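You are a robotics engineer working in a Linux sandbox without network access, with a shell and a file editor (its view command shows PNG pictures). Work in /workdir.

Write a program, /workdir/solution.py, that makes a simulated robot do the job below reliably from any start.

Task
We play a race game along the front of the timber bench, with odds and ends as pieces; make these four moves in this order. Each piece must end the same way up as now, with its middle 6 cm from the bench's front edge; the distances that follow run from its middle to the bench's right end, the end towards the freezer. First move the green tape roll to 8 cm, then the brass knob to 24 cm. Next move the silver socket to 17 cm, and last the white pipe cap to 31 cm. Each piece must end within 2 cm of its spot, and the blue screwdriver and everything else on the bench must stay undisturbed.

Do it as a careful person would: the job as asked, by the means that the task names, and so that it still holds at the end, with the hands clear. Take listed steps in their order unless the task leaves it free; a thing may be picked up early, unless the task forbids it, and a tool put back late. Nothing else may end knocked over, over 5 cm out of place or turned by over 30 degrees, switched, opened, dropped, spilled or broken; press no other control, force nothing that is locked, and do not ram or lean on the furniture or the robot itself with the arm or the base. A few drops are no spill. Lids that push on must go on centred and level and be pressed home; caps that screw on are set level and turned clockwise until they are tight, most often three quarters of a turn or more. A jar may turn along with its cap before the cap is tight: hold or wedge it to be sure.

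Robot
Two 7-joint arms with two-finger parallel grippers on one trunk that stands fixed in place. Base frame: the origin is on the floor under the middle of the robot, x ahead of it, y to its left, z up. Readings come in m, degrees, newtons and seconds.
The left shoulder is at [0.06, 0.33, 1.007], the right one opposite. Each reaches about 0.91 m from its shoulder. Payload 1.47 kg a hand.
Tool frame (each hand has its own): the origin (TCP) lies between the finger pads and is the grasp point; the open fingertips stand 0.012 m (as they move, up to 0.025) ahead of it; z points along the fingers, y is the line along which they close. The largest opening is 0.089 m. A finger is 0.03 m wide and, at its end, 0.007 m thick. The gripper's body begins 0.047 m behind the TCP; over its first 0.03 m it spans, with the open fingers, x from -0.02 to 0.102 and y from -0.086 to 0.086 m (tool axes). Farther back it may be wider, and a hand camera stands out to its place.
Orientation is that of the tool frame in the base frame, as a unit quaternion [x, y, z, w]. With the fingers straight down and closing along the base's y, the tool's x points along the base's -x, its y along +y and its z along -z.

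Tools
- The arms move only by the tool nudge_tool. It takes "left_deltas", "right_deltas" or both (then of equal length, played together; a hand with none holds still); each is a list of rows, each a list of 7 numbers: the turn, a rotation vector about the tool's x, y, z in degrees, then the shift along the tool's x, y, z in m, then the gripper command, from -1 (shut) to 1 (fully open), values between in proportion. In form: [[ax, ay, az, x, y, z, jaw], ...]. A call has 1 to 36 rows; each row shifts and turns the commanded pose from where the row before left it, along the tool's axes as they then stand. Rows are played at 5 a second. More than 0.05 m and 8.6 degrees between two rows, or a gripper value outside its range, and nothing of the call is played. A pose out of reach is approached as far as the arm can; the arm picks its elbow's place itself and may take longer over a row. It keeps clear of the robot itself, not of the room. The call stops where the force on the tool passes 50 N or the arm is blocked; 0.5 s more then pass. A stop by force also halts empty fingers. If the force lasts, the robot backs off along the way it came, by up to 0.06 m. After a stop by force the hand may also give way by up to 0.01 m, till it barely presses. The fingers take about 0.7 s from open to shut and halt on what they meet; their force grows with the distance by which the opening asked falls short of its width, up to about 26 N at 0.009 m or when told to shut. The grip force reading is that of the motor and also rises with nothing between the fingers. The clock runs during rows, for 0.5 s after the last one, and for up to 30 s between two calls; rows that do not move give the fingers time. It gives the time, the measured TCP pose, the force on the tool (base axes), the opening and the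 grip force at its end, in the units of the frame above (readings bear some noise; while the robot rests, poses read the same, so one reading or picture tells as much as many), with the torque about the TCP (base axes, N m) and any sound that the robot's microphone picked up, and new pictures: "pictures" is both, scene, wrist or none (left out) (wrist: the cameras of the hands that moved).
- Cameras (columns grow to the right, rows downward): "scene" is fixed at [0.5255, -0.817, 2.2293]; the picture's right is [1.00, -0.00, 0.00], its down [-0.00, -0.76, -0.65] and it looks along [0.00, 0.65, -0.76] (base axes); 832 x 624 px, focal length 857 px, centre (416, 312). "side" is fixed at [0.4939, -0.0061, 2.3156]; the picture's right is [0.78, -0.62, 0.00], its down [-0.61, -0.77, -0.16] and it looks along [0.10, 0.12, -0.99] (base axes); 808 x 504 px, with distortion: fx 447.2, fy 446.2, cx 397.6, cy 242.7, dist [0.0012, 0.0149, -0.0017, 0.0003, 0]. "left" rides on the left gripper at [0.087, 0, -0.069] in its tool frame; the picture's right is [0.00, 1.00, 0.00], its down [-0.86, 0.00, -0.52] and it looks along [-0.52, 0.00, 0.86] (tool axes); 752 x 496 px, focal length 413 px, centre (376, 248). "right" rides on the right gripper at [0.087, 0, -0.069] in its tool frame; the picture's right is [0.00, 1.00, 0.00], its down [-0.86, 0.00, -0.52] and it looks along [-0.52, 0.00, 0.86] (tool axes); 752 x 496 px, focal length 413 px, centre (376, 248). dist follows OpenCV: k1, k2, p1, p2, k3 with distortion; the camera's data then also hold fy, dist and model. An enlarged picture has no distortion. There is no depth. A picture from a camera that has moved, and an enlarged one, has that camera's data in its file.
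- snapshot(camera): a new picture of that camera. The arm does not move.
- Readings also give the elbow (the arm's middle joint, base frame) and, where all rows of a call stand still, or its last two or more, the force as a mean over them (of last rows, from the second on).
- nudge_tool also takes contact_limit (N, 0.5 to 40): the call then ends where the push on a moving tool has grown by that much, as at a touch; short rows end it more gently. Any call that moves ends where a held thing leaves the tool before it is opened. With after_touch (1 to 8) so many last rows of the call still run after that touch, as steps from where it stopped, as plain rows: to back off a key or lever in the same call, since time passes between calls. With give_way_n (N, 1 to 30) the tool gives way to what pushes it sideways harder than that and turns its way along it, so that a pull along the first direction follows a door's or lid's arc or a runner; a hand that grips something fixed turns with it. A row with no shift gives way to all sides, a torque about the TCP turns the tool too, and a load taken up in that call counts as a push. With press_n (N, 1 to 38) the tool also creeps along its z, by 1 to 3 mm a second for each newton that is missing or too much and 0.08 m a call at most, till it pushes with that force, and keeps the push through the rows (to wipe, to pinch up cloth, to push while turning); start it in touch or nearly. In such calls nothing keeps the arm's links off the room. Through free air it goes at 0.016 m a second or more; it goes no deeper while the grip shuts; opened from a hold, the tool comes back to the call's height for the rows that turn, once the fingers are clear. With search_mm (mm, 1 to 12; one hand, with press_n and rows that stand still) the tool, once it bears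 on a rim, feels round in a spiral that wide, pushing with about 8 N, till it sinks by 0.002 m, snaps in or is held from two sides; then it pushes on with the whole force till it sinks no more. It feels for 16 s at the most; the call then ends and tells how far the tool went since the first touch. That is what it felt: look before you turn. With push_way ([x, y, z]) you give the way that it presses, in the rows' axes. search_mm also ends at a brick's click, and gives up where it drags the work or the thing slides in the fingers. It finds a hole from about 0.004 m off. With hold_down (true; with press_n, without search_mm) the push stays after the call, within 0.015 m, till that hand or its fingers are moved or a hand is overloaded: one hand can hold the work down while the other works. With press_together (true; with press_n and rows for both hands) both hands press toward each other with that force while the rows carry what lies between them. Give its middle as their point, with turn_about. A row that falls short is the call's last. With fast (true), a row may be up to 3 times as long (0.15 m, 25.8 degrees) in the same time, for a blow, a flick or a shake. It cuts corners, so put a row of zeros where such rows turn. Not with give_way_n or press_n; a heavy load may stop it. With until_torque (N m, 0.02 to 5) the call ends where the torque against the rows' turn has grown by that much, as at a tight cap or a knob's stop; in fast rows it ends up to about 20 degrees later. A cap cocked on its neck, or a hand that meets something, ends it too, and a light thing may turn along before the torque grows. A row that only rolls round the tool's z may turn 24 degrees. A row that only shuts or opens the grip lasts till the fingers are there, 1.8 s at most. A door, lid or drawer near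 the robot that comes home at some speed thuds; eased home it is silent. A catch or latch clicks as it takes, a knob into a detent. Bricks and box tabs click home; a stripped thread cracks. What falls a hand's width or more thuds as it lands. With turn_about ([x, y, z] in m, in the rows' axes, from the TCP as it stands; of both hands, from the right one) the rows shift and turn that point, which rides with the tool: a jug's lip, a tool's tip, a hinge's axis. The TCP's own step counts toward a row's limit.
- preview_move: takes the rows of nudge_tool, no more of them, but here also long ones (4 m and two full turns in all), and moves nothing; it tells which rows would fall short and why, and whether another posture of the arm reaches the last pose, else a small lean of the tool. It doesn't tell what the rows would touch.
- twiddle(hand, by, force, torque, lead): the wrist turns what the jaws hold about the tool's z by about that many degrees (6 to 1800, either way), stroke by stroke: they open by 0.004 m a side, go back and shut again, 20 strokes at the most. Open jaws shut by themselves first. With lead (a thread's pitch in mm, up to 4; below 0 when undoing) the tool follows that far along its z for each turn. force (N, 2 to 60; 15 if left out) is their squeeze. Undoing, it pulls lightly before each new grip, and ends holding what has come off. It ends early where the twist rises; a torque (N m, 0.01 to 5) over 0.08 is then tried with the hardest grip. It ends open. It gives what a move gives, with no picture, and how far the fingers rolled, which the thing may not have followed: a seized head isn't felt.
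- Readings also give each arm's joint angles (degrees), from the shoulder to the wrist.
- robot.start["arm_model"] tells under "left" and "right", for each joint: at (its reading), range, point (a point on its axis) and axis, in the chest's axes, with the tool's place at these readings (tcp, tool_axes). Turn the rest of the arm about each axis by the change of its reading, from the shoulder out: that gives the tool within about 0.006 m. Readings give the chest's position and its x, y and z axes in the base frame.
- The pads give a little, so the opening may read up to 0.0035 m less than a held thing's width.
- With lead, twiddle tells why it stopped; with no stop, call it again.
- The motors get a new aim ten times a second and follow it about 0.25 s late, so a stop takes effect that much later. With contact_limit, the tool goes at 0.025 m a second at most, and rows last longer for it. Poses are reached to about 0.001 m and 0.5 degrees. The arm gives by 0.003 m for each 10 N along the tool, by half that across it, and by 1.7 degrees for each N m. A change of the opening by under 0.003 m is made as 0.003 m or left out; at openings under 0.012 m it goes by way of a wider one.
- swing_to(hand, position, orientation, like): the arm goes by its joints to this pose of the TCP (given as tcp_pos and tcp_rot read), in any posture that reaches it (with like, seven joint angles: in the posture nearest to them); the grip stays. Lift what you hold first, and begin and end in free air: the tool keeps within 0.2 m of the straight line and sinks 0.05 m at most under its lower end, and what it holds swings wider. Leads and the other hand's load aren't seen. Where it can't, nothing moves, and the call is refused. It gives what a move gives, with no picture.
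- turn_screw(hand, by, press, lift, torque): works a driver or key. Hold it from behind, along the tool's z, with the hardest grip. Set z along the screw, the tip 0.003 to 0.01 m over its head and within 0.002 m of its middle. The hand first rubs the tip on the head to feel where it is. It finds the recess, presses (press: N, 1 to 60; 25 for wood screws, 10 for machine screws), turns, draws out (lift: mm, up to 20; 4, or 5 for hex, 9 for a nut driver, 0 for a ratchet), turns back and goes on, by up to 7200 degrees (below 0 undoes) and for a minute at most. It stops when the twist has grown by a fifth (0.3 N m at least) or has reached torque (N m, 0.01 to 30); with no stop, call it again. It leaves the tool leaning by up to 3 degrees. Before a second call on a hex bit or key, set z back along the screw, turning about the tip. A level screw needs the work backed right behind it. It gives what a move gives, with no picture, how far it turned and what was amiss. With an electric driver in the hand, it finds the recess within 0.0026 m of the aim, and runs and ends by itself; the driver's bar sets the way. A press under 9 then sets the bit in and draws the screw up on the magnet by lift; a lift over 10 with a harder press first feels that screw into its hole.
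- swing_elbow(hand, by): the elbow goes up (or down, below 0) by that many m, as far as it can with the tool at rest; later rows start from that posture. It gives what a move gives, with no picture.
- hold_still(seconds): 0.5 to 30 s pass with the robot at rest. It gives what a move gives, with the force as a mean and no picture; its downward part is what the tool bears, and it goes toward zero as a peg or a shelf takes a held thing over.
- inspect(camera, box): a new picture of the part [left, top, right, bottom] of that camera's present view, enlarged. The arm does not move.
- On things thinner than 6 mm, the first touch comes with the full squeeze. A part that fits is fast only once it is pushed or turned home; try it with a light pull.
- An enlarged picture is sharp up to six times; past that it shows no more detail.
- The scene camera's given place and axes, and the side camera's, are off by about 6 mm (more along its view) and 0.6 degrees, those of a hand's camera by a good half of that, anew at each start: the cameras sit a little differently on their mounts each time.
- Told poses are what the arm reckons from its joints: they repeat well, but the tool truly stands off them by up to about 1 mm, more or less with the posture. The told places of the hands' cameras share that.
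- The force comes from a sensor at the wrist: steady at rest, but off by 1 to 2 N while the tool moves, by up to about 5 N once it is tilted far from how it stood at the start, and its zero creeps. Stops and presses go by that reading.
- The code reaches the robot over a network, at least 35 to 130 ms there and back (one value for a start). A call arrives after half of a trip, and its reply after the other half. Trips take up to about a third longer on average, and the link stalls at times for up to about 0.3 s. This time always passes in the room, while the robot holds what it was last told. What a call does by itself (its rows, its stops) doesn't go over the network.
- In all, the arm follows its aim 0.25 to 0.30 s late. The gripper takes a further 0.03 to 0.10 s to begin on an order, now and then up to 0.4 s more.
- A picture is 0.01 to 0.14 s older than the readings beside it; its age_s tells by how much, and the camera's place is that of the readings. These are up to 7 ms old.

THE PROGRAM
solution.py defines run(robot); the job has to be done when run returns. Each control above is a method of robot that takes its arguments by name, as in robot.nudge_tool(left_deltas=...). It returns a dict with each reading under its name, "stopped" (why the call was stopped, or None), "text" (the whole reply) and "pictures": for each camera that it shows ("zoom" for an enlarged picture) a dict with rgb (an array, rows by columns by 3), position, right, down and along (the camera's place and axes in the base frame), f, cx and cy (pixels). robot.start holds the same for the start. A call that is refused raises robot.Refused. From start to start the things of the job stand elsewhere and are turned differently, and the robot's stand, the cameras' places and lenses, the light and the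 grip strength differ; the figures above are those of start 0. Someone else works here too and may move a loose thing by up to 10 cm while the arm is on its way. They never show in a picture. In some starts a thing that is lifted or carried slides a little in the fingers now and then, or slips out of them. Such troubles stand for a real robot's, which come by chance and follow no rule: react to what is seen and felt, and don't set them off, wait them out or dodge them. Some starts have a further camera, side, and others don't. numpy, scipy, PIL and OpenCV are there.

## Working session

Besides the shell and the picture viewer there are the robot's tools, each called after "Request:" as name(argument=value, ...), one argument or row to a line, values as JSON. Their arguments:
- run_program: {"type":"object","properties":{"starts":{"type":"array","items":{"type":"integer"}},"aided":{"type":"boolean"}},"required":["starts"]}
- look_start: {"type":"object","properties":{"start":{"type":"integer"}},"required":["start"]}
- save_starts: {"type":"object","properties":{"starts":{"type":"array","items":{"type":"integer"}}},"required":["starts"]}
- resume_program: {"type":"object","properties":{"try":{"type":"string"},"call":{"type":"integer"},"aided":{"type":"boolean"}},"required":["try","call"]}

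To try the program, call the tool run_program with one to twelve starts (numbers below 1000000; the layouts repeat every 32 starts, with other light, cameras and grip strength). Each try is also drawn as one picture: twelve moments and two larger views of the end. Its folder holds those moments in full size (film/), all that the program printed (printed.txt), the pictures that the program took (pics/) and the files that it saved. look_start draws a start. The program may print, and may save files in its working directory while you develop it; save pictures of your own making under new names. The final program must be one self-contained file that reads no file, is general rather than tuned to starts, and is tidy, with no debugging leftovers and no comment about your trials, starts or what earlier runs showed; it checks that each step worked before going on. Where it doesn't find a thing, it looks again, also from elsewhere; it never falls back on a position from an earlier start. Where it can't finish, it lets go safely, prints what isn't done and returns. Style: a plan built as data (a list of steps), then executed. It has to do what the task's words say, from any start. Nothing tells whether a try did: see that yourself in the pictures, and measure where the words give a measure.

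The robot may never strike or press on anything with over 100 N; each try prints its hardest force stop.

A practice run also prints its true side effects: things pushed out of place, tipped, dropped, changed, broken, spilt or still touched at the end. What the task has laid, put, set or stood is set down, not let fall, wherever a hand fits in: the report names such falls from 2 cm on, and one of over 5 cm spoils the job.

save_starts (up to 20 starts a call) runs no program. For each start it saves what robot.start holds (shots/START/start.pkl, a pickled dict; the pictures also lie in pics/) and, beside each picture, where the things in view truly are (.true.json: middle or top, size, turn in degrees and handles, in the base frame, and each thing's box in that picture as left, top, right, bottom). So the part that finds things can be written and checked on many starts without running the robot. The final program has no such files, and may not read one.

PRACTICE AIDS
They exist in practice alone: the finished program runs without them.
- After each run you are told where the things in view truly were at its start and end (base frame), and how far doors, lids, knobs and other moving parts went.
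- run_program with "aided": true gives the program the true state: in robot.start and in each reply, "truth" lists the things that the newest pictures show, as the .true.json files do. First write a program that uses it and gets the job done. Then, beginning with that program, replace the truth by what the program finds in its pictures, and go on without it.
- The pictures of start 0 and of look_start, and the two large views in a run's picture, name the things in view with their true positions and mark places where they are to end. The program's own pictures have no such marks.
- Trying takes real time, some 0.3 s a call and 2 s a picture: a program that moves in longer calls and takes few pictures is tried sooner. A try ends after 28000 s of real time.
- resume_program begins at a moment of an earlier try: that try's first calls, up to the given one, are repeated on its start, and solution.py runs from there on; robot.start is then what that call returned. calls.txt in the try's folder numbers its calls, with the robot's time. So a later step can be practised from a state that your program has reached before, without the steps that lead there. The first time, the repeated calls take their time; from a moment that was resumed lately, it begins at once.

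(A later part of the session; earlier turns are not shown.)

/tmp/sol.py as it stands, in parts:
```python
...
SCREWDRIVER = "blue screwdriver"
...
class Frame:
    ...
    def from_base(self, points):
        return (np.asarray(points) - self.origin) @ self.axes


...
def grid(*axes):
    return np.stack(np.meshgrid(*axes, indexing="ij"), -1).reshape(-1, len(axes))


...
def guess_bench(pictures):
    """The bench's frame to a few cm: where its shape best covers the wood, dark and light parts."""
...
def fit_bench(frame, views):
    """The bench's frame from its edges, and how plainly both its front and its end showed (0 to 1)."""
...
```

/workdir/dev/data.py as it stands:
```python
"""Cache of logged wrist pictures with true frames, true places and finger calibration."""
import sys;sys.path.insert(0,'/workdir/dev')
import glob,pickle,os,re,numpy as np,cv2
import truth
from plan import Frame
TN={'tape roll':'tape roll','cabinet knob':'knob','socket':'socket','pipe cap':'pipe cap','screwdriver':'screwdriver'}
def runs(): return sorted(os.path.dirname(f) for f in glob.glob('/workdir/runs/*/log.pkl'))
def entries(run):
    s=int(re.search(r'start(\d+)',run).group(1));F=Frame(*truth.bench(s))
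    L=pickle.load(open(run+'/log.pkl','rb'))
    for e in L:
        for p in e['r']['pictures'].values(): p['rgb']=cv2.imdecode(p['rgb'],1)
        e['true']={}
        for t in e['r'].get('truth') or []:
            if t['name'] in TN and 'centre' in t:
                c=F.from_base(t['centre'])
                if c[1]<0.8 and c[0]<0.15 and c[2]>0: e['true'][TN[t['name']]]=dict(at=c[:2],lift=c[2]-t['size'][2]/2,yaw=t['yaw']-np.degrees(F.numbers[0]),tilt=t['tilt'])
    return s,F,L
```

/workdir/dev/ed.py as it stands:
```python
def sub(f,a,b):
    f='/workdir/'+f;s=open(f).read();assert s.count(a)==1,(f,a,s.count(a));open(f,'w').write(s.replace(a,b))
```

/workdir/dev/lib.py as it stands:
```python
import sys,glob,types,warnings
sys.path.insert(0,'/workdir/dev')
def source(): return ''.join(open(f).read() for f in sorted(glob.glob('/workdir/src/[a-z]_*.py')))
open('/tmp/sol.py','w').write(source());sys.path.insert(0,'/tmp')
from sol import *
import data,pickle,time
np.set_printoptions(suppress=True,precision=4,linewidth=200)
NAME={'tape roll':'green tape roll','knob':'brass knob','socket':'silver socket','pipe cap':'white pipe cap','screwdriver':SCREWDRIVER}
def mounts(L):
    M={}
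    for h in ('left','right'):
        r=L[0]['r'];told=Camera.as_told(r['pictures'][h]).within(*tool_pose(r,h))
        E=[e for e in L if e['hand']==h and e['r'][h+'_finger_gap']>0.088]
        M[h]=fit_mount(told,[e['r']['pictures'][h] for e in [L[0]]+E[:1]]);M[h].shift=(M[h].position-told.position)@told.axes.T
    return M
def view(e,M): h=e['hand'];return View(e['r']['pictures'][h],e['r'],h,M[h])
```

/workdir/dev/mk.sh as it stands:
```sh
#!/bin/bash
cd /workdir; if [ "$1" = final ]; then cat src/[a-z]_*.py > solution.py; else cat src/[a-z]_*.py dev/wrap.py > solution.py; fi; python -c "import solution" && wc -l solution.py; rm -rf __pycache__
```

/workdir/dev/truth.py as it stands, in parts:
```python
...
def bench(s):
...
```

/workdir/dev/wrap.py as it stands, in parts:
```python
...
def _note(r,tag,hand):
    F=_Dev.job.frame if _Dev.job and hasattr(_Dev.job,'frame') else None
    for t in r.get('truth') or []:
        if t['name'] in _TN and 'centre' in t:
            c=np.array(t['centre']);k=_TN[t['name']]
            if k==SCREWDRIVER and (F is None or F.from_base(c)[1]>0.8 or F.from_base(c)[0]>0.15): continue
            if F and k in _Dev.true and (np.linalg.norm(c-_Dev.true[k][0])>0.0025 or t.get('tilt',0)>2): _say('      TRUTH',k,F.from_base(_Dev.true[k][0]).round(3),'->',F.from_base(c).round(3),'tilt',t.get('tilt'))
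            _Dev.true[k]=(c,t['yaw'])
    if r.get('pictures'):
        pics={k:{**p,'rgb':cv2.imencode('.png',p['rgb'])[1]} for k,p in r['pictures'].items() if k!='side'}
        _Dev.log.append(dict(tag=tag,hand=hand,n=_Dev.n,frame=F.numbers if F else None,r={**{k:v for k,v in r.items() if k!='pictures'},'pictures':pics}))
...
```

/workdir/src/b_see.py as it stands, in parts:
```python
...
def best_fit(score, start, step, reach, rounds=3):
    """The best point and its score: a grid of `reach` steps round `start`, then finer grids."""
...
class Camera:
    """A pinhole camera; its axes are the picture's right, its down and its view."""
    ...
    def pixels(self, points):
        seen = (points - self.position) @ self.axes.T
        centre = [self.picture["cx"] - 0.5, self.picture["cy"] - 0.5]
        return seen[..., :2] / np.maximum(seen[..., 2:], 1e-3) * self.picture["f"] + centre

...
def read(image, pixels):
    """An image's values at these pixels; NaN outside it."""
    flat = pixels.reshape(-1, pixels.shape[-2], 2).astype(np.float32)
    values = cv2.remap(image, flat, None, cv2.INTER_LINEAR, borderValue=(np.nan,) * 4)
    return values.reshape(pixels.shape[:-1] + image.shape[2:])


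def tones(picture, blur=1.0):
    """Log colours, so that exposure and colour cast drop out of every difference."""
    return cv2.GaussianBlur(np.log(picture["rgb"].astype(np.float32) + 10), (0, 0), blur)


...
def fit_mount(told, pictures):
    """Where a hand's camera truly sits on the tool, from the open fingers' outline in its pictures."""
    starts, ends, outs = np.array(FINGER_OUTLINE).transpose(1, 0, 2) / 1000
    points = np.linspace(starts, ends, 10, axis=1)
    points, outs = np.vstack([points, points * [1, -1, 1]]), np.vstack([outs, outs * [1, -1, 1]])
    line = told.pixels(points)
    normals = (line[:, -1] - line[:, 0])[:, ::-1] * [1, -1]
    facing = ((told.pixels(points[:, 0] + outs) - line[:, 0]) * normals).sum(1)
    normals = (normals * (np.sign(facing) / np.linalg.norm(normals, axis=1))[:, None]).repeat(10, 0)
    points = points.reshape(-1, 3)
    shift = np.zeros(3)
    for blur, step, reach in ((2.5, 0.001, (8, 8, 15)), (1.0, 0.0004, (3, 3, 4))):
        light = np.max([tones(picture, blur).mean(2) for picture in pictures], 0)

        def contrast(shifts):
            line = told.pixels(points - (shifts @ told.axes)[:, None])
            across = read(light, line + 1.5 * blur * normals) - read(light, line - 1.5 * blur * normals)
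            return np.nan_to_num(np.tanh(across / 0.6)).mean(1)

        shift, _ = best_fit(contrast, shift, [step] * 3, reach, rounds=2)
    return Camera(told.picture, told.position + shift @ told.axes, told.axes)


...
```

```bash
cd /workdir/dev; sed -i 's/^        m=re.match(r. +TRUTH (.\*?) \\\[(.\*?)\\\] -> \\\[(.\*?)\\\] tilt (\\S+).,l)$/&/' digest.py; python - <<'EOF'
import sys; sys.path.insert(0,'/workdir/dev')
from ed import sub
sub('dev/wrap.py',"            if k==SCREWDRIVER and (F is None or F.from_base(c)[1]>0.8 or F.from_base(c)[0]>0.15): continue\n","            if k==SCREWDRIVER and (F is None or F.from_base(c)[1]>0.8 or F.from_base(c)[0]>0.15): continue\n            if F is None or (F.from_base(c)[0]>0.16 and F.from_base(c)[1]>0.13): continue\n")
EOF
python t_bench.py 010_ 011_ 012_ 013_ 014_ 2>&1 | cut -c1-220; python t_bench.py -d 014_start210 >/dev/null; sed -n 2,14p ../runs/014_start210/dev.txt | cut -c1-170
```

```text
12 [[3.3, -0.6, 0.9], [-0.9, -2.2, 4.3]] [ 0.5  7.4 -2.   2.5] [-0.  -1.  -0.8 -1. ] 0.61 [-0.  -1.  -1.4 -0.5] 0.68 [-0.2 -0.7 -1.1  1.1] 0.60
6 [[-0.5, -0.6, -3.0], [-0.5, -2.0, -6.2]] [ -0.    3.6 -11.3   3.7] [ 0.3  0.8 -0.7 -2. ] 0.61 [ 0.1  0.6 -0.1 -0.3] 0.69 [ 0.1  0.5 -0.1 -0.6] 0.58
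10 [[-0.7, 5.0, 2.2], [0.7, 0.9, 6.6]] [-0.  -5.5 40.6 -5.1] [ 0.3  0.9  1.4 -2.8] 0.63 [ 0.2 -0.4  0.2 -2.3] 0.55 [ 0.5  0.7 -0.6 -4.8] 0.59
20 [[-2.0, 2.1, -2.0], [0.9, 0.1, -0.9]] [-0.2  4.3 17.6  5.9] [ 0.1  0.1  1.9 -0.7] 0.64 [-0.   0.4  1.2  0.6] 0.68 [-0.   0.2  0.9  0.4] 0.56
23 [[1.5, -2.2, -4.3], [2.1, -0.7, 0.5]] [-0.1  3.5  6.4  4.5] [-0.4 -1.   1.6  3.3] 0.61 [-0.1 -0.6  0.5  0.3] 0.56 [-0.3 -0.6  0.2  2.8] 0.61
26 [[3.8, -2.4, -2.9], [-2.2, 3.6, 3.1]] [ -0.2   2.5 -76.7   4.8] [-0.3 -0.6 -0.5  2.9] 0.64 [-0.1 -1.3 -0.3 -0.2] 0.72 [-0.1 -0.6 -1.2  1. ] 0.63
30 [[3.7, -0.0, -2.9], [1.2, -1.7, -3.2]] [-0.1  4.5 -2.7  5.7] [ 0.4 -0.6 -3.1 -4.8] 0.61 [-0.1 -1.3 -1.7  0.2] 0.66 [ 0.2 -1.1 -2.6 -2.9] 0.56
36 [[-3.0, 1.3, -0.6], [-0.8, -4.5, 2.4]] [  0.6  -3.8   9.5 -10.1] [ 0.1 -0.3 -0.9 -1.5] 0.66 [-0.  -0.5  0.1 -0.5] 0.59 [ 0.1  0.1 -0.6 -1.3] 0.58
37 [[-0.9, 2.2, -1.6], [-0.1, -0.5, -3.8]] [ 0.2 -5.4 10.7 -7.5] [ 0.7  0.6 -2.6 -7.1] 0.62 [-0.1 -1.7 -0.  -0.3] 0.52 [ 0.7 -0.1 -2.4 -7.1] 0.55
40 [[1.5, 3.9, 5.5], [1.4, -2.0, 9.8]] [  0.3  17.3 -27.3  14.2] [ 0.3  1.1 -0.7 -1.7] 0.63 [ 0.  -0.2  0.7 -0.3] 0.51 [ 0.3  0.5 -0.1 -2.3] 0.59
46 [[-0.8, -1.7, -1.8], [1.6, -0.8, 5.2]] [-0.8 -1.6 10.8  6.5] [ 0.1 -0.6  1.7 -1.2] 0.65 [ 0.1 -1.   1.4 -1.6] 0.60 [ 0.1 -0.5  1.5 -1.4] 0.62
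63 [[0.6, -2.9, -1.9], [-0.3, -1.1, -2.1]] [  0.5  15.7 -15.9  10.7] [ 0.3  0.4 -0.7 -3.1] 0.65 [-0.  -0.6  0.5 -0.5] 0.71 [ 0.3  0.2 -0.3 -3.4] 0.63
26 [[3.8, -2.5, -3.0], [-2.2, 3.6, 3.1]] [ -0.2   2.5 -76.7   4.8] [ 0.  -0.7 -1.  -0.7] 0.60 [-0.  -1.4 -1.3 -0.9] 0.70 [-0.  -1.1 -0.9 -0.8] 0.61
27 [[0.8, 3.8, 3.0], [-1.9, 2.8, -2.0]] [ -1.2 -31.4  -7.4 -18.9] [ 0.1 -0.8 50.  -2. ] 0.59 [-0.  -0.5 49.8 -0.5] 0.69 [ 0.  -0.4 50.2 -0.9] 0.53
63 [[0.6, -2.9, -1.9], [-0.3, -1.1, -2.2]] [  0.5  15.7 -15.9  10.7] [ 0.3  0.3  0.2 -3. ] 0.63 [ 0.  -0.7  0.9 -0.8] 0.67 [ 0.3 -0.3  0.2 -3.9] 0.60
9 [[-1.4, -2.7, 3.4], [2.0, 0.7, -0.5]] [ 0.6  2.9 12.3 -3.1] [-0.2 -0.5  0.9  1.8] 0.65 [ 0.  -0.6 -0.1 -0.8] 0.52 [-0.1 -0.2  0.3  0.5] 0.63
107 [[1.1, 0.1, 1.9], [-1.2, -0.5, 1.8]] [ -0.2  -2.8 -12.7  -0.7] [ 0.4  0.  -0.4 -4.2] 0.61 [-0.1 -1.1  0.1 -0.1] 0.58 [ 0.4 -0.1 -1.  -4.2] 0.56
109 [[-1.3, -1.3, 1.8], [2.3, 6.1, -4.9]] [-0.7  0.7 -0.5  8.2] [-0.5 -0.1  0.1  4.9] 0.62 [-0.1 -2.2 -0.2 -0.9] 0.56 [-0.5  0.   0.5  5.9] 0.54
111 [[1.4, -1.5, -14.2], [0.2, 2.5, 3.8]] [-0.2 12.1  9.7 14. ] [ 0.1  2.6 -2.   1.7] 0.59 [ 0.2  2.2 -2.2  0.3] 0.63 [ 0.1  2.2 -2.2  0.9] 0.50
113 [[-2.6, -1.8, -6.9], [-1.3, -2.1, -0.9]] [-0.1 -1.2 -3.9 -0.3] [ 0.   1.4 -2.5  0.9] 0.61 [ 0.1  0.6 -2.3 -0.3] 0.65 [-0.2  0.7 -2.1  2.6] 0.51
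114 [[1.6, -0.5, -2.9], [-1.7, 0.7, 2.4]] [  0.3  13.2 -20.5  10.4] [-0.  -0.4 -1.9 -0. ] 0.64 [ 0.1 -0.2 -1.6 -0.9] 0.60 [-0.1 -0.5 -1.7  0.6] 0.60
115 [[1.5, 0.2, 2.9], [0.5, -0.6, 1.2]] [  0.1   9.4 -10.    8.1] [ 0.2 -2.1 -1.4 -4.3] 0.60 [-0.2 -3.  -0.3 -1. ] 0.61 [ 0.2 -2.3 -1.8 -4.4] 0.59
117 [[1.5, -1.3, -5.9], [-1.0, -1.9, -5.1]] [ -0.3   2.2 -38.2   5.2] [ 0.  -0.4 -1.4 -0.5] 0.64 [-0.1 -0.8 -0.2  0.1] 0.71 [ 0.1 -0.5 -0.5 -2. ] 0.62
118 [[1.8, 1.1, -3.4], [-0.4, 2.2, 0.2]] [ 0.4  2.3 -8.4 -1.5] [ 0.4 -0.2  1.  -4.8] 0.65 [ 0.  -1.3  0.6 -1.5] 0.67 [ 0.4 -0.5 -0.  -5.1] 0.64
120 [[1.9, -2.6, -5.8], [-1.2, -0.7, 4.6]] [-0.1  7.9 -5.   8.5] [ 0.1 -0.2  0.3 -1.3] 0.64 [-0.  -0.1  1.   0.2] 0.64 [ 0.  -0.5  0.1 -0.8] 0.62
121 [[3.5, -3.8, -2.7], [0.9, -0.9, 0.1]] [-0.6  8.4 -7.6 14.9] [-0.   0.7  1.2  0.8] 0.60 [ 0.  -0.   1.2 -0.1] 0.55 [-0.   0.3  1.2  0.8] 0.59
124 [[0.5, -4.5, -0.2], [4.3, -0.5, 8.5]] [  1.2  23.3 -50.3  10.1] [ 0.4 -0.9 -2.1 -4.7] 0.59 [-0.  -1.2 -1.3 -0.9] 0.48 [ 0.1 -1.4 -3.3 -2.1] 0.59
125 [[1.7, -3.0, 2.6], [0.1, -2.1, 4.3]] [ 0.2  0.3 -6.1 -2.2] [ 0.1  0.3  2.  -1.2] 0.64 [ 0.1  0.1  1.9 -0.8] 0.63 [ 0.4  0.4  1.7 -3.5] 0.61
124 [[0.5, -4.6, -0.2], [4.3, -0.5, 8.5]] [  1.2  23.3 -50.3  10.1] [ 0.3 -1.4 -2.3 -4.8] 0.59 [-0.  -0.9 -2.  -0.8] 0.60 [ 0.2 -1.1 -2.7 -3. ] 0.58
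200 [[4.7, -0.3, -1.9], [-1.1, -0.3, -2.5]] [ -0.1  12.2 -23.1  12.8] [ 0.6  0.7  0.8 -5.7] 0.61 [-0.  -0.5  1.7 -0.3] 0.64 [ 0.5  0.   1.2 -5.1] 0.60
201 [[-0.1, 2.8, -1.5], [-0.8, 2.7, 3.7]] [ -0.4   6.7 -10.5  11.3] [-0.1 -1.5 -0.4 -0.1] 0.63 [-0.  -1.9 -0.5 -1.7] 0.45 [-0.3 -1.9 -0.3  1.6] 0.61
202 [[-2.7, -0.6, -3.4], [1.5, -1.7, -0.9]] [  0.6  -4.2  -9.5 -10.4] [-0.4 -1.4 -1.5  3.2] 0.63 [-0.  -0.5 -1.8 -0.2] 0.60 [-0.5 -1.3  0.4  4. ] 0.61
203 [[1.8, -1.8, 3.8], [1.6, -3.8, 2.8]] [ 0.1 10.3 25.6  9.3] [ 0.5 -0.1 -0.1 -6. ] 0.61 [-0.1 -1.2 -0.1  0.2] 0.49 [ 0.5 -0.2 -1.3 -5.6] 0.53
204 [[-0.1, 0.7, -1.2], [1.6, 1.2, 1.2]] [-0.2 11.3 -3.8 13.9] [-0.2 -2.2  1.3 -0.6] 0.61 [-0.  -1.5  0.9 -1.2] 0.65 [-0.1 -1.1  0.4 -0.1] 0.59
205 [[6.5, -2.0, 6.7], [0.1, -3.8, -0.5]] [-0.3 -1.5 -6.   1.9] [-0.2 -0.1 -1.7  2.4] 0.65 [-0.2  0.2 -0.8  2.2] 0.69 [-0.2  0.2 -0.8  2.1] 0.61
206 [[0.8, 1.3, 0.3], [-1.1, 1.7, -0.4]] [-0.1  7.8 14.9  9.1] [-0.  -1.8 -0.3 -1.5] 0.63 [-0.  -1.3 -1.5 -0.9] 0.67 [-0.  -1.3 -1.2 -1.1] 0.61
207 [[-2.5, -0.9, -1.8], [0.0, -2.1, 3.7]] [  0.8  -5.6  -4.7 -13.9] [ 0.1  0.6 -0.  -0.3] 0.61 [ 0.1 -0.1 -1.4 -1.6] 0.62 [ 0.1  0.7 -0.8 -0.4] 0.55
208 [[-3.3, -1.4, -3.0], [2.2, 0.6, 1.0]] [-0.4  4.9 -2.3  9.2] [ 0.  -0.1 -0.9 -0.5] 0.65 [ 0.1 -0.2 -1.  -1. ] 0.50 [-0.  -0.  -0.5  0.4] 0.64
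209 [[-1.5, -2.6, -0.8], [1.8, -1.9, 7.2]] [0.6 7.4 2.2 1.1] [ 0.1 -1.1 -0.2 -2.2] 0.59 [-0.  -1.1  0.1 -0.8] 0.54 [ 0.1 -1.2 -0.5 -1.7] 0.50
210 [[-1.5, -1.9, -5.8], [0.6, 1.4, 0.9]] [ 0.9  2.9 11.4 -6.9] [-0.8 -1.   0.   7.2] 0.64 [ -1.3 -12.9   2.4   0.9] 0.34 [-0.5  0.1 -0.2  5.4] 0.58
1 4s l nudge survey/view_of/bring/park/travel 12 [-0.2729  0.7441  0.1805 10.1    39.    ]  gap 0.0888 F [ 0.1 -0.2 -0.2] j [  22  -40   -9  103  -15  110 -131]
2 7s r nudge survey/view_of/bring/travel 12 [-0.0594  0.1995  0.1499  9.9     0.    ]  gap 0.0888 F [-0.3 -0.1 -0.1] j [  44    0  -24   77   -3   93 -162]
3 snap right survey/view_of/picture
   BENCH -0.76 [ 0.583  -0.3815] (np.float64(0.6415364995811681),)
4 9s r nudge survey/view_of/bring/travel 6 [-0.0005  0.1656  0.1508 15.2    -5.    ]  gap 0.0888 F [-0.6 -0.1 -0.1] j [  39    5  -28   74   -2   87 -162]
5 snap right survey/view_of/picture
6 13s r nudge survey/view_of/bring/park/travel 12 [ -0.2779   0.0258   0.1795   9.9    -39.3   ]  gap 0.0888 F [-0.5  0.2 -0.1] j [  34  -42  -13  103  -19  112 -125]
7 17s l nudge survey/view_of/bring/travel 16 [  0.0016   0.4102   0.1499  25.1    -10.    ]  gap 0.0888 F [ 0.   0.1 -0.2] j [  36   13   -2   68   -9   76 -156]
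8 snap left survey/view_of/picture
9 20s l nudge survey/view_of/bring/travel 10 [ 0.0005  0.6354  0.1504 14.7     4.8   ]  gap 0.0888 F [ 0.   0.1 -0.3] j [  20    6  -10   73   -2   88 -166]
10 snap left survey/view_of/picture
   BENCH -1.26 [ 0.5738 -0.3736] (np.float64(0.3376231450941041),)
      see green tape roll [0.1109 0.2478] q0.77 err [2.8 0.1] 
```

View /workdir/dev/viz/b.png

```text
The path /workdir/dev/viz/b.png does not exist. Please provide a valid path.
```

```bash
cd /workdir; python dev/t_bench.py -d 014_start210; ls viz/b.png
```

```text
210 [[-1.5, -1.9, -5.8], [0.6, 1.4, 0.9]] [ 0.9  2.9 11.4 -6.9] [-0.8 -1.   0.   7.2] 0.64 [ -1.3 -12.9   2.4   0.9] 0.34 [-0.5  0.1 -0.2  5.4] 0.58
viz/b.png
```

View /workdir/viz/b.png

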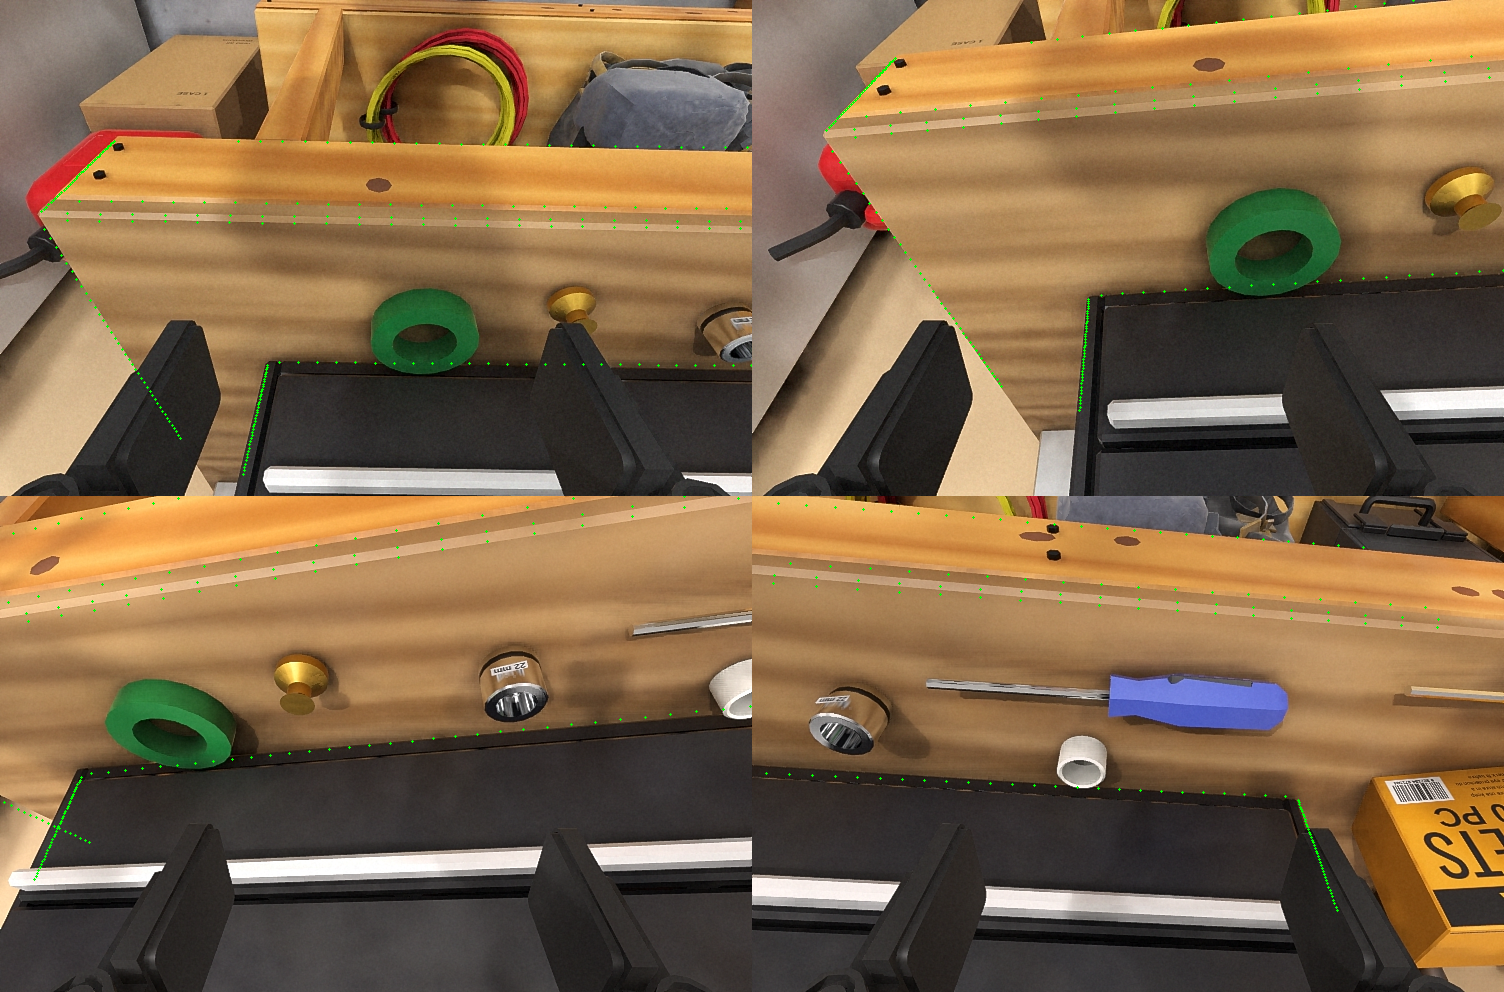

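```bash
cd /workdir; cat > /tmp/e2.py <<'EOF'
import sys; sys.path.insert(0,'/workdir/dev')
from ed import sub
f='src/b_see.py'
sub(f,'''    shift = np.zeros(3)
    for blur, step, reach in ((2.5, 0.001, (8, 8, 15)), (1.0, 0.0004, (3, 3, 4))):
        light = np.max([tones(picture, blur).mean(2) for picture in pictures], 0)

        def contrast(shifts):
            line = told.pixels(points - (shifts @ told.axes)[:, None])
            across = read(light, line + 1.5 * blur * normals) - read(light, line - 1.5 * blur * normals)
            return np.nan_to_num(np.tanh(across / 0.6)).mean(1)

        shift, _ = best_fit(contrast, shift, [step] * 3, reach, rounds=2)
    return Camera(told.picture, told.position + shift @ told.axes, told.axes)
''','''    error = np.zeros(4)  # a shift along the camera's axes and a roll about its view
    for blur, step, reach in ((2.5, 0.001, (8, 8, 15, 0)), (1.0, 0.0004, (3, 3, 4, 5))):
        light = np.max([tones(picture, blur).mean(2) for picture in pictures], 0)

        def contrast(errors):
            rolls = Rotation.from_rotvec(errors[:, 3:] * told.axes[2]).as_matrix()
            line = told.pixels((points - told.position - (errors[:, :3] @ told.axes)[:, None]) @ rolls + told.position)
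            across = read(light, line + 1.5 * blur * normals) - read(light, line - 1.5 * blur * normals)
            return np.nan_to_num(np.tanh(across / 0.6)).mean(1)

        error, _ = best_fit(contrast, error, (step, step, step, 0.004), reach, rounds=2)
    roll = Rotation.from_rotvec(error[3] * told.axes[2])
    return Camera(told.picture, told.position + error[:3] @ told.axes, roll.apply(told.axes))
''')
sub('dev/lib.py',"M[h].shift=(M[h].position-told.position)@told.axes.T","M[h].shift=np.r_[(M[h].position-told.position)@told.axes.T,np.degrees(M[h].axes[0]@told.axes[1])/1000]")
EOF
python /tmp/e2.py; python dev/t_bench.py 010_ 011_ 012_ 013_ 014_ 2>&1 | cut -c1-220
```

```text
12 [[3.3, -0.6, 0.9, -0.0], [-1.5, -2.2, 4.2, -0.5]] [ 0.5  7.4 -2.   2.5] [-0.  -1.  -0.8 -1. ] 0.61 [-0.  -1.  -1.4 -0.5] 0.68 [-0.2 -0.7 -1.1  1.1] 0.60
6 [[-0.7, -0.6, -3.1, -0.3], [-0.2, -1.9, -6.3, 0.3]] [ -0.    3.6 -11.3   3.7] [-0.   0.2 -0.3  0.7] 0.61 [ 0.1  0.7 -0.2 -0.6] 0.65 [-0.2  0.2  0.5  2.2] 0.58
10 [[-0.9, 5.0, 2.2, -0.2], [0.8, 0.9, 6.6, 0.2]] [-0.  -5.5 40.6 -5.1] [ 0.1  0.2  2.  -1. ] 0.64 [ 0.2 -0.4 -0.  -2.3] 0.61 [ 0.3  0.4  0.1 -3. ] 0.59
20 [[-2.4, 2.1, -2.0, -0.4], [0.7, 0.1, -0.9, -0.2]] [-0.2  4.3 17.6  5.9] [ 0.3  0.8  1.7 -2.9] 0.64 [0.1 0.8 0.7 0. ] 0.62 [ 0.3  0.7  0.2 -2.7] 0.56
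23 [[1.2, -2.2, -4.5, -0.2], [1.8, -0.7, 0.6, -0.4]] [-0.1  3.5  6.4  4.5] [ 0.  -0.   0.8 -0.4] 0.62 [-0.  -0.3  0.5  0.2] 0.58 [ 0.1  0.1  0.  -1.4] 0.63
26 [[3.8, -2.4, -2.9, -0.1], [-2.1, 3.6, 3.1, 0.0]] [ -0.2   2.5 -76.7   4.8] [-0.3 -0.6 -0.6  2.3] 0.64 [-0.1 -1.5 -0.8 -0.2] 0.72 [-0.1 -0.6 -1.5  0.5] 0.64
30 [[4.2, 0.4, -3.4, 0.5], [1.5, -1.7, -3.3, 0.3]] [-0.1  4.5 -2.7  5.7] [-0.  -1.5 -2.5 -1.2] 0.61 [-0.2 -1.7 -1.8  0.6] 0.63 [-0.2 -1.6 -1.5  0.6] 0.57
36 [[-3.3, 1.1, -0.2, -0.3], [-0.7, -4.5, 2.4, 0.1]] [  0.6  -3.8   9.5 -10.1] [ 0.  -0.5 -0.6 -0.6] 0.67 [ 0.  -0.2 -0.5 -0.6] 0.62 [ 0.  -0.  -0.3 -0.4] 0.58
37 [[-0.9, 2.2, -1.7, -0.0], [0.6, -0.6, -3.7, 0.6]] [ 0.2 -5.4 10.7 -7.5] [-0.1 -1.3 -0.7 -0.3] 0.62 [-0.1 -0.9  0.  -0. ] 0.67 [-0.  -0.9  0.1 -0.6] 0.57
40 [[1.3, 3.8, 5.7, -0.3], [1.6, -2.0, 9.8, 0.2]] [  0.3  17.3 -27.3  14.2] [ 0.   0.8 -0.4  0.4] 0.63 [ 0.  -0.   0.3 -0.5] 0.55 [ 0.   0.3  0.4 -0.2] 0.58
46 [[-0.7, -1.7, -1.8, 0.0], [1.6, -0.9, 5.2, -0.0]] [-0.8 -1.6 10.8  6.5] [ 0.1 -0.6  1.8 -1.6] 0.65 [ 0.  -1.1  1.1 -1.5] 0.61 [ 0.1 -0.6  1.4 -1.7] 0.62
63 [[0.5, -2.9, -1.9, -0.1], [-0.1, -1.1, -2.2, 0.3]] [  0.5  15.7 -15.9  10.7] [-0.  -0.3 -0.1  0. ] 0.65 [-0.  -0.5  0.8 -0.1] 0.74 [ 0.  -0.2  0.3 -0.7] 0.63
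26 [[3.7, -2.5, -3.0, -0.1], [-2.1, 3.6, 3.1, 0.0]] [ -0.2   2.5 -76.7   4.8] [ 0.2 -0.6 -1.2 -2.4] 0.60 [-0.1 -1.5 -1.3 -0.9] 0.73 [ 0.1 -0.9 -1.9 -2.3] 0.62
27 [[0.4, 3.4, 3.4, -0.4], [-1.8, 2.8, -2.0, 0.1]] [ -1.2 -31.4  -7.4 -18.9] [ 0.1 -0.8 50.3 -1.4] 0.59 [ 0.1 -0.1 50.  -0.8] 0.65 [-0.  -0.5 50.4 -0. ] 0.53
63 [[0.5, -2.9, -1.9, -0.1], [-0.2, -1.1, -2.2, 0.2]] [  0.5  15.7 -15.9  10.7] [ 0.  -0.2  0.7 -0.4] 0.63 [ 0.  -0.4  0.6 -0.4] 0.70 [ 0.1 -0.6  0.3 -1.5] 0.60
9 [[-1.5, -2.7, 3.5, -0.1], [1.8, 0.7, -0.5, -0.3]] [ 0.6  2.9 12.3 -3.1] [ 0.1  0.2  0.5 -1.2] 0.66 [ 0.  -0.8  0.4 -0.9] 0.48 [ 0.2  0.2 -0.4 -2.4] 0.63
107 [[0.8, 0.1, 1.8, -0.3], [-0.9, -0.5, 1.8, 0.2]] [ -0.2  -2.8 -12.7  -0.7] [ 0.  -0.5 -0.4 -0.5] 0.61 [-0.1 -0.8  0.1 -0.1] 0.64 [ 0.1 -0.3 -0.1 -1.8] 0.56
109 [[-1.3, -1.3, 1.8, -0.0], [2.0, 6.1, -4.9, -0.3]] [-0.7  0.7 -0.5  8.2] [-0.1  0.7 -0.6  1.6] 0.63 [-0.1 -1.8 -0.8 -0.9] 0.55 [-0.   0.6 -0.4  1.1] 0.56
111 [[1.6, -1.4, -14.2, 0.2], [0.2, 2.5, 3.9, 0.1]] [-0.2 12.1  9.7 14. ] [ 0.   2.5 -1.7  2.3] 0.59 [ 0.1  1.8 -2.   0.7] 0.66 [ 0.1  2.1 -1.9  1.2] 0.49
113 [[-2.4, -1.8, -6.9, 0.2], [-1.3, -2.1, -1.0, 0.1]] [-0.1 -1.2 -3.9 -0.3] [-0.   1.1 -2.6  1.6] 0.61 [ 0.1  0.4 -2.6 -0.3] 0.63 [-0.2  0.7 -1.9  2.9] 0.51
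114 [[1.9, -0.4, -2.9, 0.3], [-1.8, 0.7, 2.5, -0.1]] [  0.3  13.2 -20.5  10.4] [ 0.1 -0.2 -2.1 -1.2] 0.64 [ 0.  -0.3 -1.6 -0.6] 0.69 [ 0.  -0.5 -2.  -0.7] 0.60
115 [[1.7, 0.2, 2.9, 0.1], [0.8, -0.6, 1.2, 0.2]] [  0.1   9.4 -10.    8.1] [-0.1 -2.7 -1.1 -2. ] 0.61 [-0.2 -3.3 -0.3 -0.6] 0.67 [-0.  -2.7 -1.  -2.2] 0.59
117 [[1.4, -1.5, -5.8, -0.1], [-0.9, -1.9, -5.1, 0.1]] [ -0.3   2.2 -38.2   5.2] [-0.1 -0.5 -1.5  0.4] 0.64 [-0.  -0.6 -0.2 -0.1] 0.73 [ 0.1 -0.5 -0.3 -1.3] 0.62
118 [[2.1, 1.2, -3.6, 0.3], [-0.2, 2.2, 0.2, 0.1]] [ 0.4  2.3 -8.4 -1.5] [ 0.3 -0.5  1.1 -3.2] 0.65 [-0.  -1.6  0.7 -1.1] 0.65 [ 0.2 -0.8  0.4 -3.4] 0.64
120 [[2.5, -2.2, -6.2, 0.6], [-1.5, -0.8, 4.8, -0.2]] [-0.1  7.9 -5.   8.5] [ 0.3  0.2 -0.1 -3.3] 0.64 [-0.1 -0.7  0.7  0.6] 0.66 [ 0.2 -0.1 -0.5 -2.7] 0.62
121 [[3.4, -3.7, -2.7, -0.2], [0.6, -0.9, -0.0, -0.3]] [-0.6  8.4 -7.6 14.9] [ 0.4  1.5  0.3 -2.7] 0.60 [ 0.  -0.2  0.6 -0.2] 0.59 [ 0.4  0.9  0.3 -3.1] 0.59
124 [[0.8, -4.6, -0.2, 0.3], [4.7, -0.5, 8.5, 0.3]] [  1.2  23.3 -50.3  10.1] [-0.1 -1.4 -1.4 -0.8] 0.60 [-0.1 -1.5 -1.9 -0.5] 0.59 [-0.3 -1.8 -2.2  1.1] 0.59
125 [[2.0, -2.9, 2.5, 0.4], [-0.1, -2.0, 4.2, -0.1]] [ 0.2  0.3 -6.1 -2.2] [ 0.3  0.8  1.9 -2.6] 0.65 [-0.  -0.4  1.6 -0.2] 0.58 [ 0.5  0.6  1.2 -4.9] 0.61
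124 [[0.8, -4.6, -0.2, 0.3], [4.7, -0.5, 8.5, 0.3]] [  1.2  23.3 -50.3  10.1] [-0.1 -1.9 -1.3 -0.7] 0.59 [-0.1 -1.2 -1.5 -0.3] 0.67 [-0.2 -1.5 -1.5  0.6] 0.59
200 [[4.4, -0.5, -1.7, -0.3], [-0.9, -0.4, -2.4, 0.1]] [ -0.1  12.2 -23.1  12.8] [ 0.3  0.3  0.4 -2.8] 0.61 [ 0.1 -0.1  2.3 -0.7] 0.62 [ 0.3 -0.2  1.7 -3.5] 0.60
201 [[-0.5, 2.4, -1.3, -0.5], [-1.1, 2.6, 3.7, -0.2]] [ -0.4   6.7 -10.5  11.3] [ 0.2 -1.1 -1.  -2.7] 0.63 [ 0.  -1.7 -1.1 -1.9] 0.52 [-0.  -1.5 -1.3 -1.1] 0.60
202 [[-3.0, -0.7, -3.2, -0.3], [1.2, -1.7, -0.9, -0.2]] [  0.6  -4.2  -9.5 -10.4] [-0.1 -0.8 -2.1  0.4] 0.63 [ 0.  -0.3 -1.2 -0.5] 0.67 [-0.2 -0.9 -0.6  1.2] 0.60
203 [[2.4, -1.4, 3.3, 0.6], [2.4, -3.3, 2.2, 0.8]] [ 0.1 10.3 25.6  9.3] [-0.5 -2.1  1.4  3.3] 0.60 [-0.2 -1.7  1.3  0.7] 0.55 [-0.4 -0.9  1.3  3.8] 0.54
204 [[-0.4, 0.7, -1.2, -0.4], [1.7, 1.2, 1.3, 0.0]] [-0.2 11.3 -3.8 13.9] [ 0.2 -1.8  0.4 -4. ] 0.61 [ 0.  -1.1  0.5 -1.4] 0.68 [ 0.3 -0.5 -0.2 -3.7] 0.59
205 [[6.7, -1.9, 6.6, 0.1], [-0.1, -3.8, -0.6, -0.1]] [-0.3 -1.5 -6.   1.9] [-0.1  0.3 -2.   1.4] 0.65 [-0.2  0.2 -1.2  2.2] 0.66 [-0.   0.4 -1.3  0.8] 0.61
206 [[1.1, 1.3, 0.2, 0.4], [-1.2, 1.7, -0.4, -0.1]] [-0.1  7.8 14.9  9.1] [ 0.  -1.6 -0.2 -2. ] 0.63 [-0.1 -2.  -1.  -0.6] 0.59 [ 0.  -1.3 -1.4 -1.7] 0.61
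207 [[-2.6, -0.9, -1.7, -0.1], [0.0, -2.1, 3.7, -0.0]] [  0.8  -5.6  -4.7 -13.9] [ 0.1  0.7 -0.2 -0.7] 0.61 [ 0.2  0.2 -1.5 -1.8] 0.61 [ 0.2  0.8 -0.9 -0.9] 0.56
208 [[-3.8, -1.3, -2.9, -0.6], [2.2, 0.6, 1.0, -0.0]] [-0.4  4.9 -2.3  9.2] [ 0.  -0.1 -0.9 -0.5] 0.65 [ 0.  -0.4 -0.7 -0.8] 0.68 [-0.  -0.  -0.5  0.4] 0.64
209 [[-1.2, -2.6, -0.8, 0.3], [1.8, -1.9, 7.2, -0.1]] [0.6 7.4 2.2 1.1] [ 0.2 -0.9 -0.3 -2.9] 0.59 [-0.1 -1.   0.1 -0.4] 0.59 [ 0.1 -1.1 -0.9 -2.5] 0.50
210 [[-2.3, -2.3, -5.3, -0.8], [0.1, 1.2, 1.2, -0.5]] [ 0.9  2.9 11.4 -6.9] [-0.1  0.2 -0.9  1.7] 0.65 [ 0.1  0.3 -1.7 -1.3] 0.57 [ 0.1  0.6 -1.2 -0. ] 0.59
```

```bash
cd /workdir; cat > dev/t_alias.py <<'EOF'
from lib import *
import sol,warnings;warnings.simplefilter('ignore')
rec=[]
def spy(score,start,step,reach,rounds=3):
    if len(start)==3 and tuple(reach) in ((10,35,0),(0,0,150)):
        T=np.array(start,float)+grid(*[np.arange(-n,n+1) for n in reach])*step;rec.append((T,score(T)))
    return bf(score,start,step,reach,rounds)
bf=sol.best_fit;sol.best_fit=spy
def margin(T,S,lever):
    b=T[S.argmax()];d=T-b
    far=np.max([np.abs(d[:,1]-d[:,0]*l) for l in lever]+[np.abs(d[:,2])],0)>0.005
    k=np.where(far,S,-9).argmax();return f'{S.max():.2f}-{S[k]:.2f}({d[k,1]*1000:.0f},{d[k,2]*1000:.0f})',S.max()-S[k]
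R=[]
for run in data.runs():
    if not any(a in run for a in sys.argv[1:]): continue
    s,F,L=data.entries(run);M=mounts(L)
    G=guess_bench([L[0]['r']['pictures'][k] for k in ('scene','left','right')])
    E=[e for e in L if e['tag'] in ('first','survey','survey/view_of/picture')];V=[view(e,M) for e in E]
    rec.clear();G1,a=fit_bench(G,V[:1]);G2,c=fit_bench(G1,V[1:])
    m=[margin(*rec[0],[0]),margin(*rec[1],[0]),margin(*rec[2],[-0.32,-0.1]),margin(*rec[3],[0])];R.append([x[1] for x in m])
    if min(R[-1])<0.13: print(s,*[x[0] for x in m])
print(np.percentile(R,[0,10,50],axis=0))
EOF
python dev/t_alias.py 010_ 011_ 012_ 013_ 014_
```

```text
109 0.63-0.38(-6,0) 0.79-0.27(0,9) 0.55-0.43(-4,0) 0.62-0.20(0,8)
113 0.60-0.34(-6,0) 0.76-0.28(0,9) 0.57-0.45(-2,0) 0.63-0.18(0,8)
201 0.61-0.32(-8,0) 0.77-0.33(0,8) 0.56-0.45(-2,0) 0.52-0.20(0,-7)
203 0.60-0.34(17,0) 0.61-0.31(0,6) 0.54-0.50(-2,0) 0.57-0.22(0,7)
210 0.61-0.32(6,0) 0.75-0.29(0,7) 0.55-0.49(-2,0) 0.57-0.19(0,8)
[[0.2235 0.2907 0.0441 0.2278]
 [0.2422 0.4174 0.1238 0.3333]
 [0.2663 0.4564 0.2052 0.4494]]
```

Request:
look_start(
  start=27,
)

```text
clock: 0.0
left_tcp_pos: [0.3008, 0.1098, 1.2558]
left_tcp_rot: [0.0, 1.0, 0.0, 0.0]
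left_ft_force: [0.0, 0.0, 0.0]
left_torque: [0.0, 0.0, 0.0]
left_finger_gap: 0.0889
left_gripper_force: 0.1
left_joint angles: [41.7, -17.4, 0.5, 85.4, 0.1, 112.1, -137.8]
left_elbow: [0.0321, 0.3548, 1.302]
right_tcp_pos: [0.2431, -0.5599, 1.2904]
right_tcp_rot: [0.001, 1.0, 0.0, 0.001]
right_ft_force: [0.0, 0.0, 0.0]
right_torque: [0.0, 0.0, 0.0]
right_finger_gap: 0.0889
right_gripper_force: 0.1
right_joint angles: [-38.6, -18.7, -8.2, 79.0, -3.0, 119.4, 132.3]
right_elbow: [0.0202, -0.3082, 1.3011]
chest position: [-0.0001, 0.0001, 1.0069]
chest axes: [[1.0, -0.0002, 0.0], [0.0002, 1.0, 0.0], [0.0, 0.0, 1.0]]
pictures: runs/015_start27/pics/000_scene.png, runs/015_start27/pics/000_right.png, runs/015_start27/pics/000_left.png, runs/015_start27/pics/000_side.png
```

View /workdir/runs/015_start27/pics/000_scene.png

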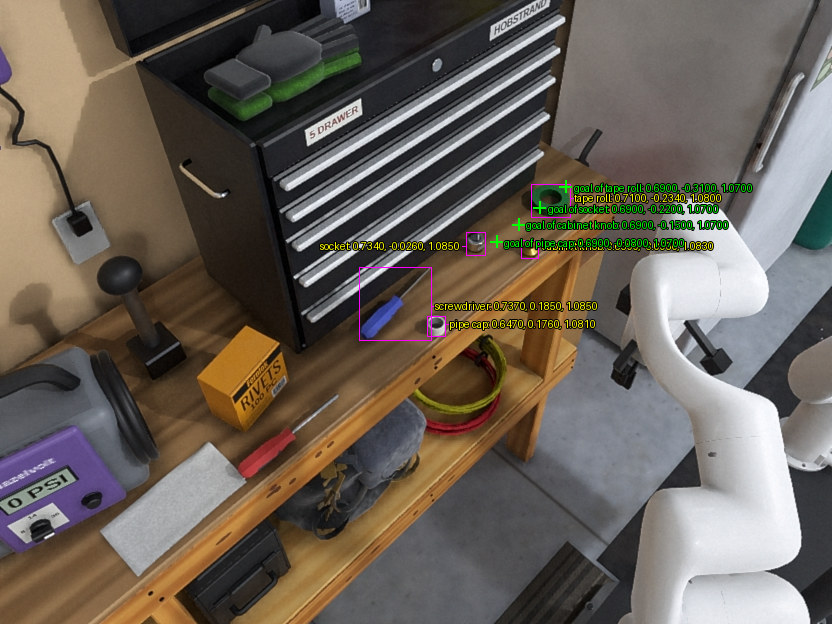

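```bash
cd /workdir; grep "BENCH\|END" runs/012_start27/dev.txt; python -c "
import sys;sys.path.insert(0,'dev');import truth,numpy as np
for s in range(32): b=truth.bench(s);print(s,round(np.degrees(b[0])),round(b[1],2),round(b[2],2),end=' | ')"
```

```text
   BENCH 0.12 [ 0.6286 -0.3914] (np.float64(0.5894919148478917),)
   BENCH -0.01 [ 0.6295 -0.3901] (np.float64(0.6892589645559176),)
END {'blue screwdriver': [0.0983, 0.6223, -1.4102], 'green tape roll': [0.0602, 0.0795], 'brass knob': [0.0588, 0.2402], 'silver socket': [0.0574, 0.1706], 'white pipe cap': [0.0594, 0.3083]}
0 0 0.58 -0.34 | 1 0 0.58 -0.34 | 2 0 0.63 -0.39 | 3 0 0.53 -0.44 | 4 0 0.63 -0.39 | 5 0 0.58 -0.44 | 6 0 0.58 -0.39 | 7 45 0.58 -0.34 | 8 0 0.58 -0.39 | 9 0 0.58 -0.34 | 10 0 0.58 -0.39 | 11 0 0.63 -0.44 | 12 45 0.58 -0.34 | 13 0 0.63 -0.34 | 14 0 0.53 -0.39 | 15 0 0.63 -0.34 | 16 0 0.53 -0.34 | 17 0 0.63 -0.39 | 18 0 0.58 -0.39 | 19 0 0.53 -0.44 | 20 0 0.53 -0.39 | 21 0 0.58 -0.39 | 22 0 0.58 -0.34 | 23 0 0.53 -0.39 | 24 0 0.58 -0.34 | 25 0 0.53 -0.34 | 26 45 0.58 -0.34 | 27 0 0.63 -0.44 | 28 0 0.58 -0.34 | 29 0 0.58 -0.39 | 30 0 0.58 -0.39 | 31 -45 0.63 -0.34 | 
```

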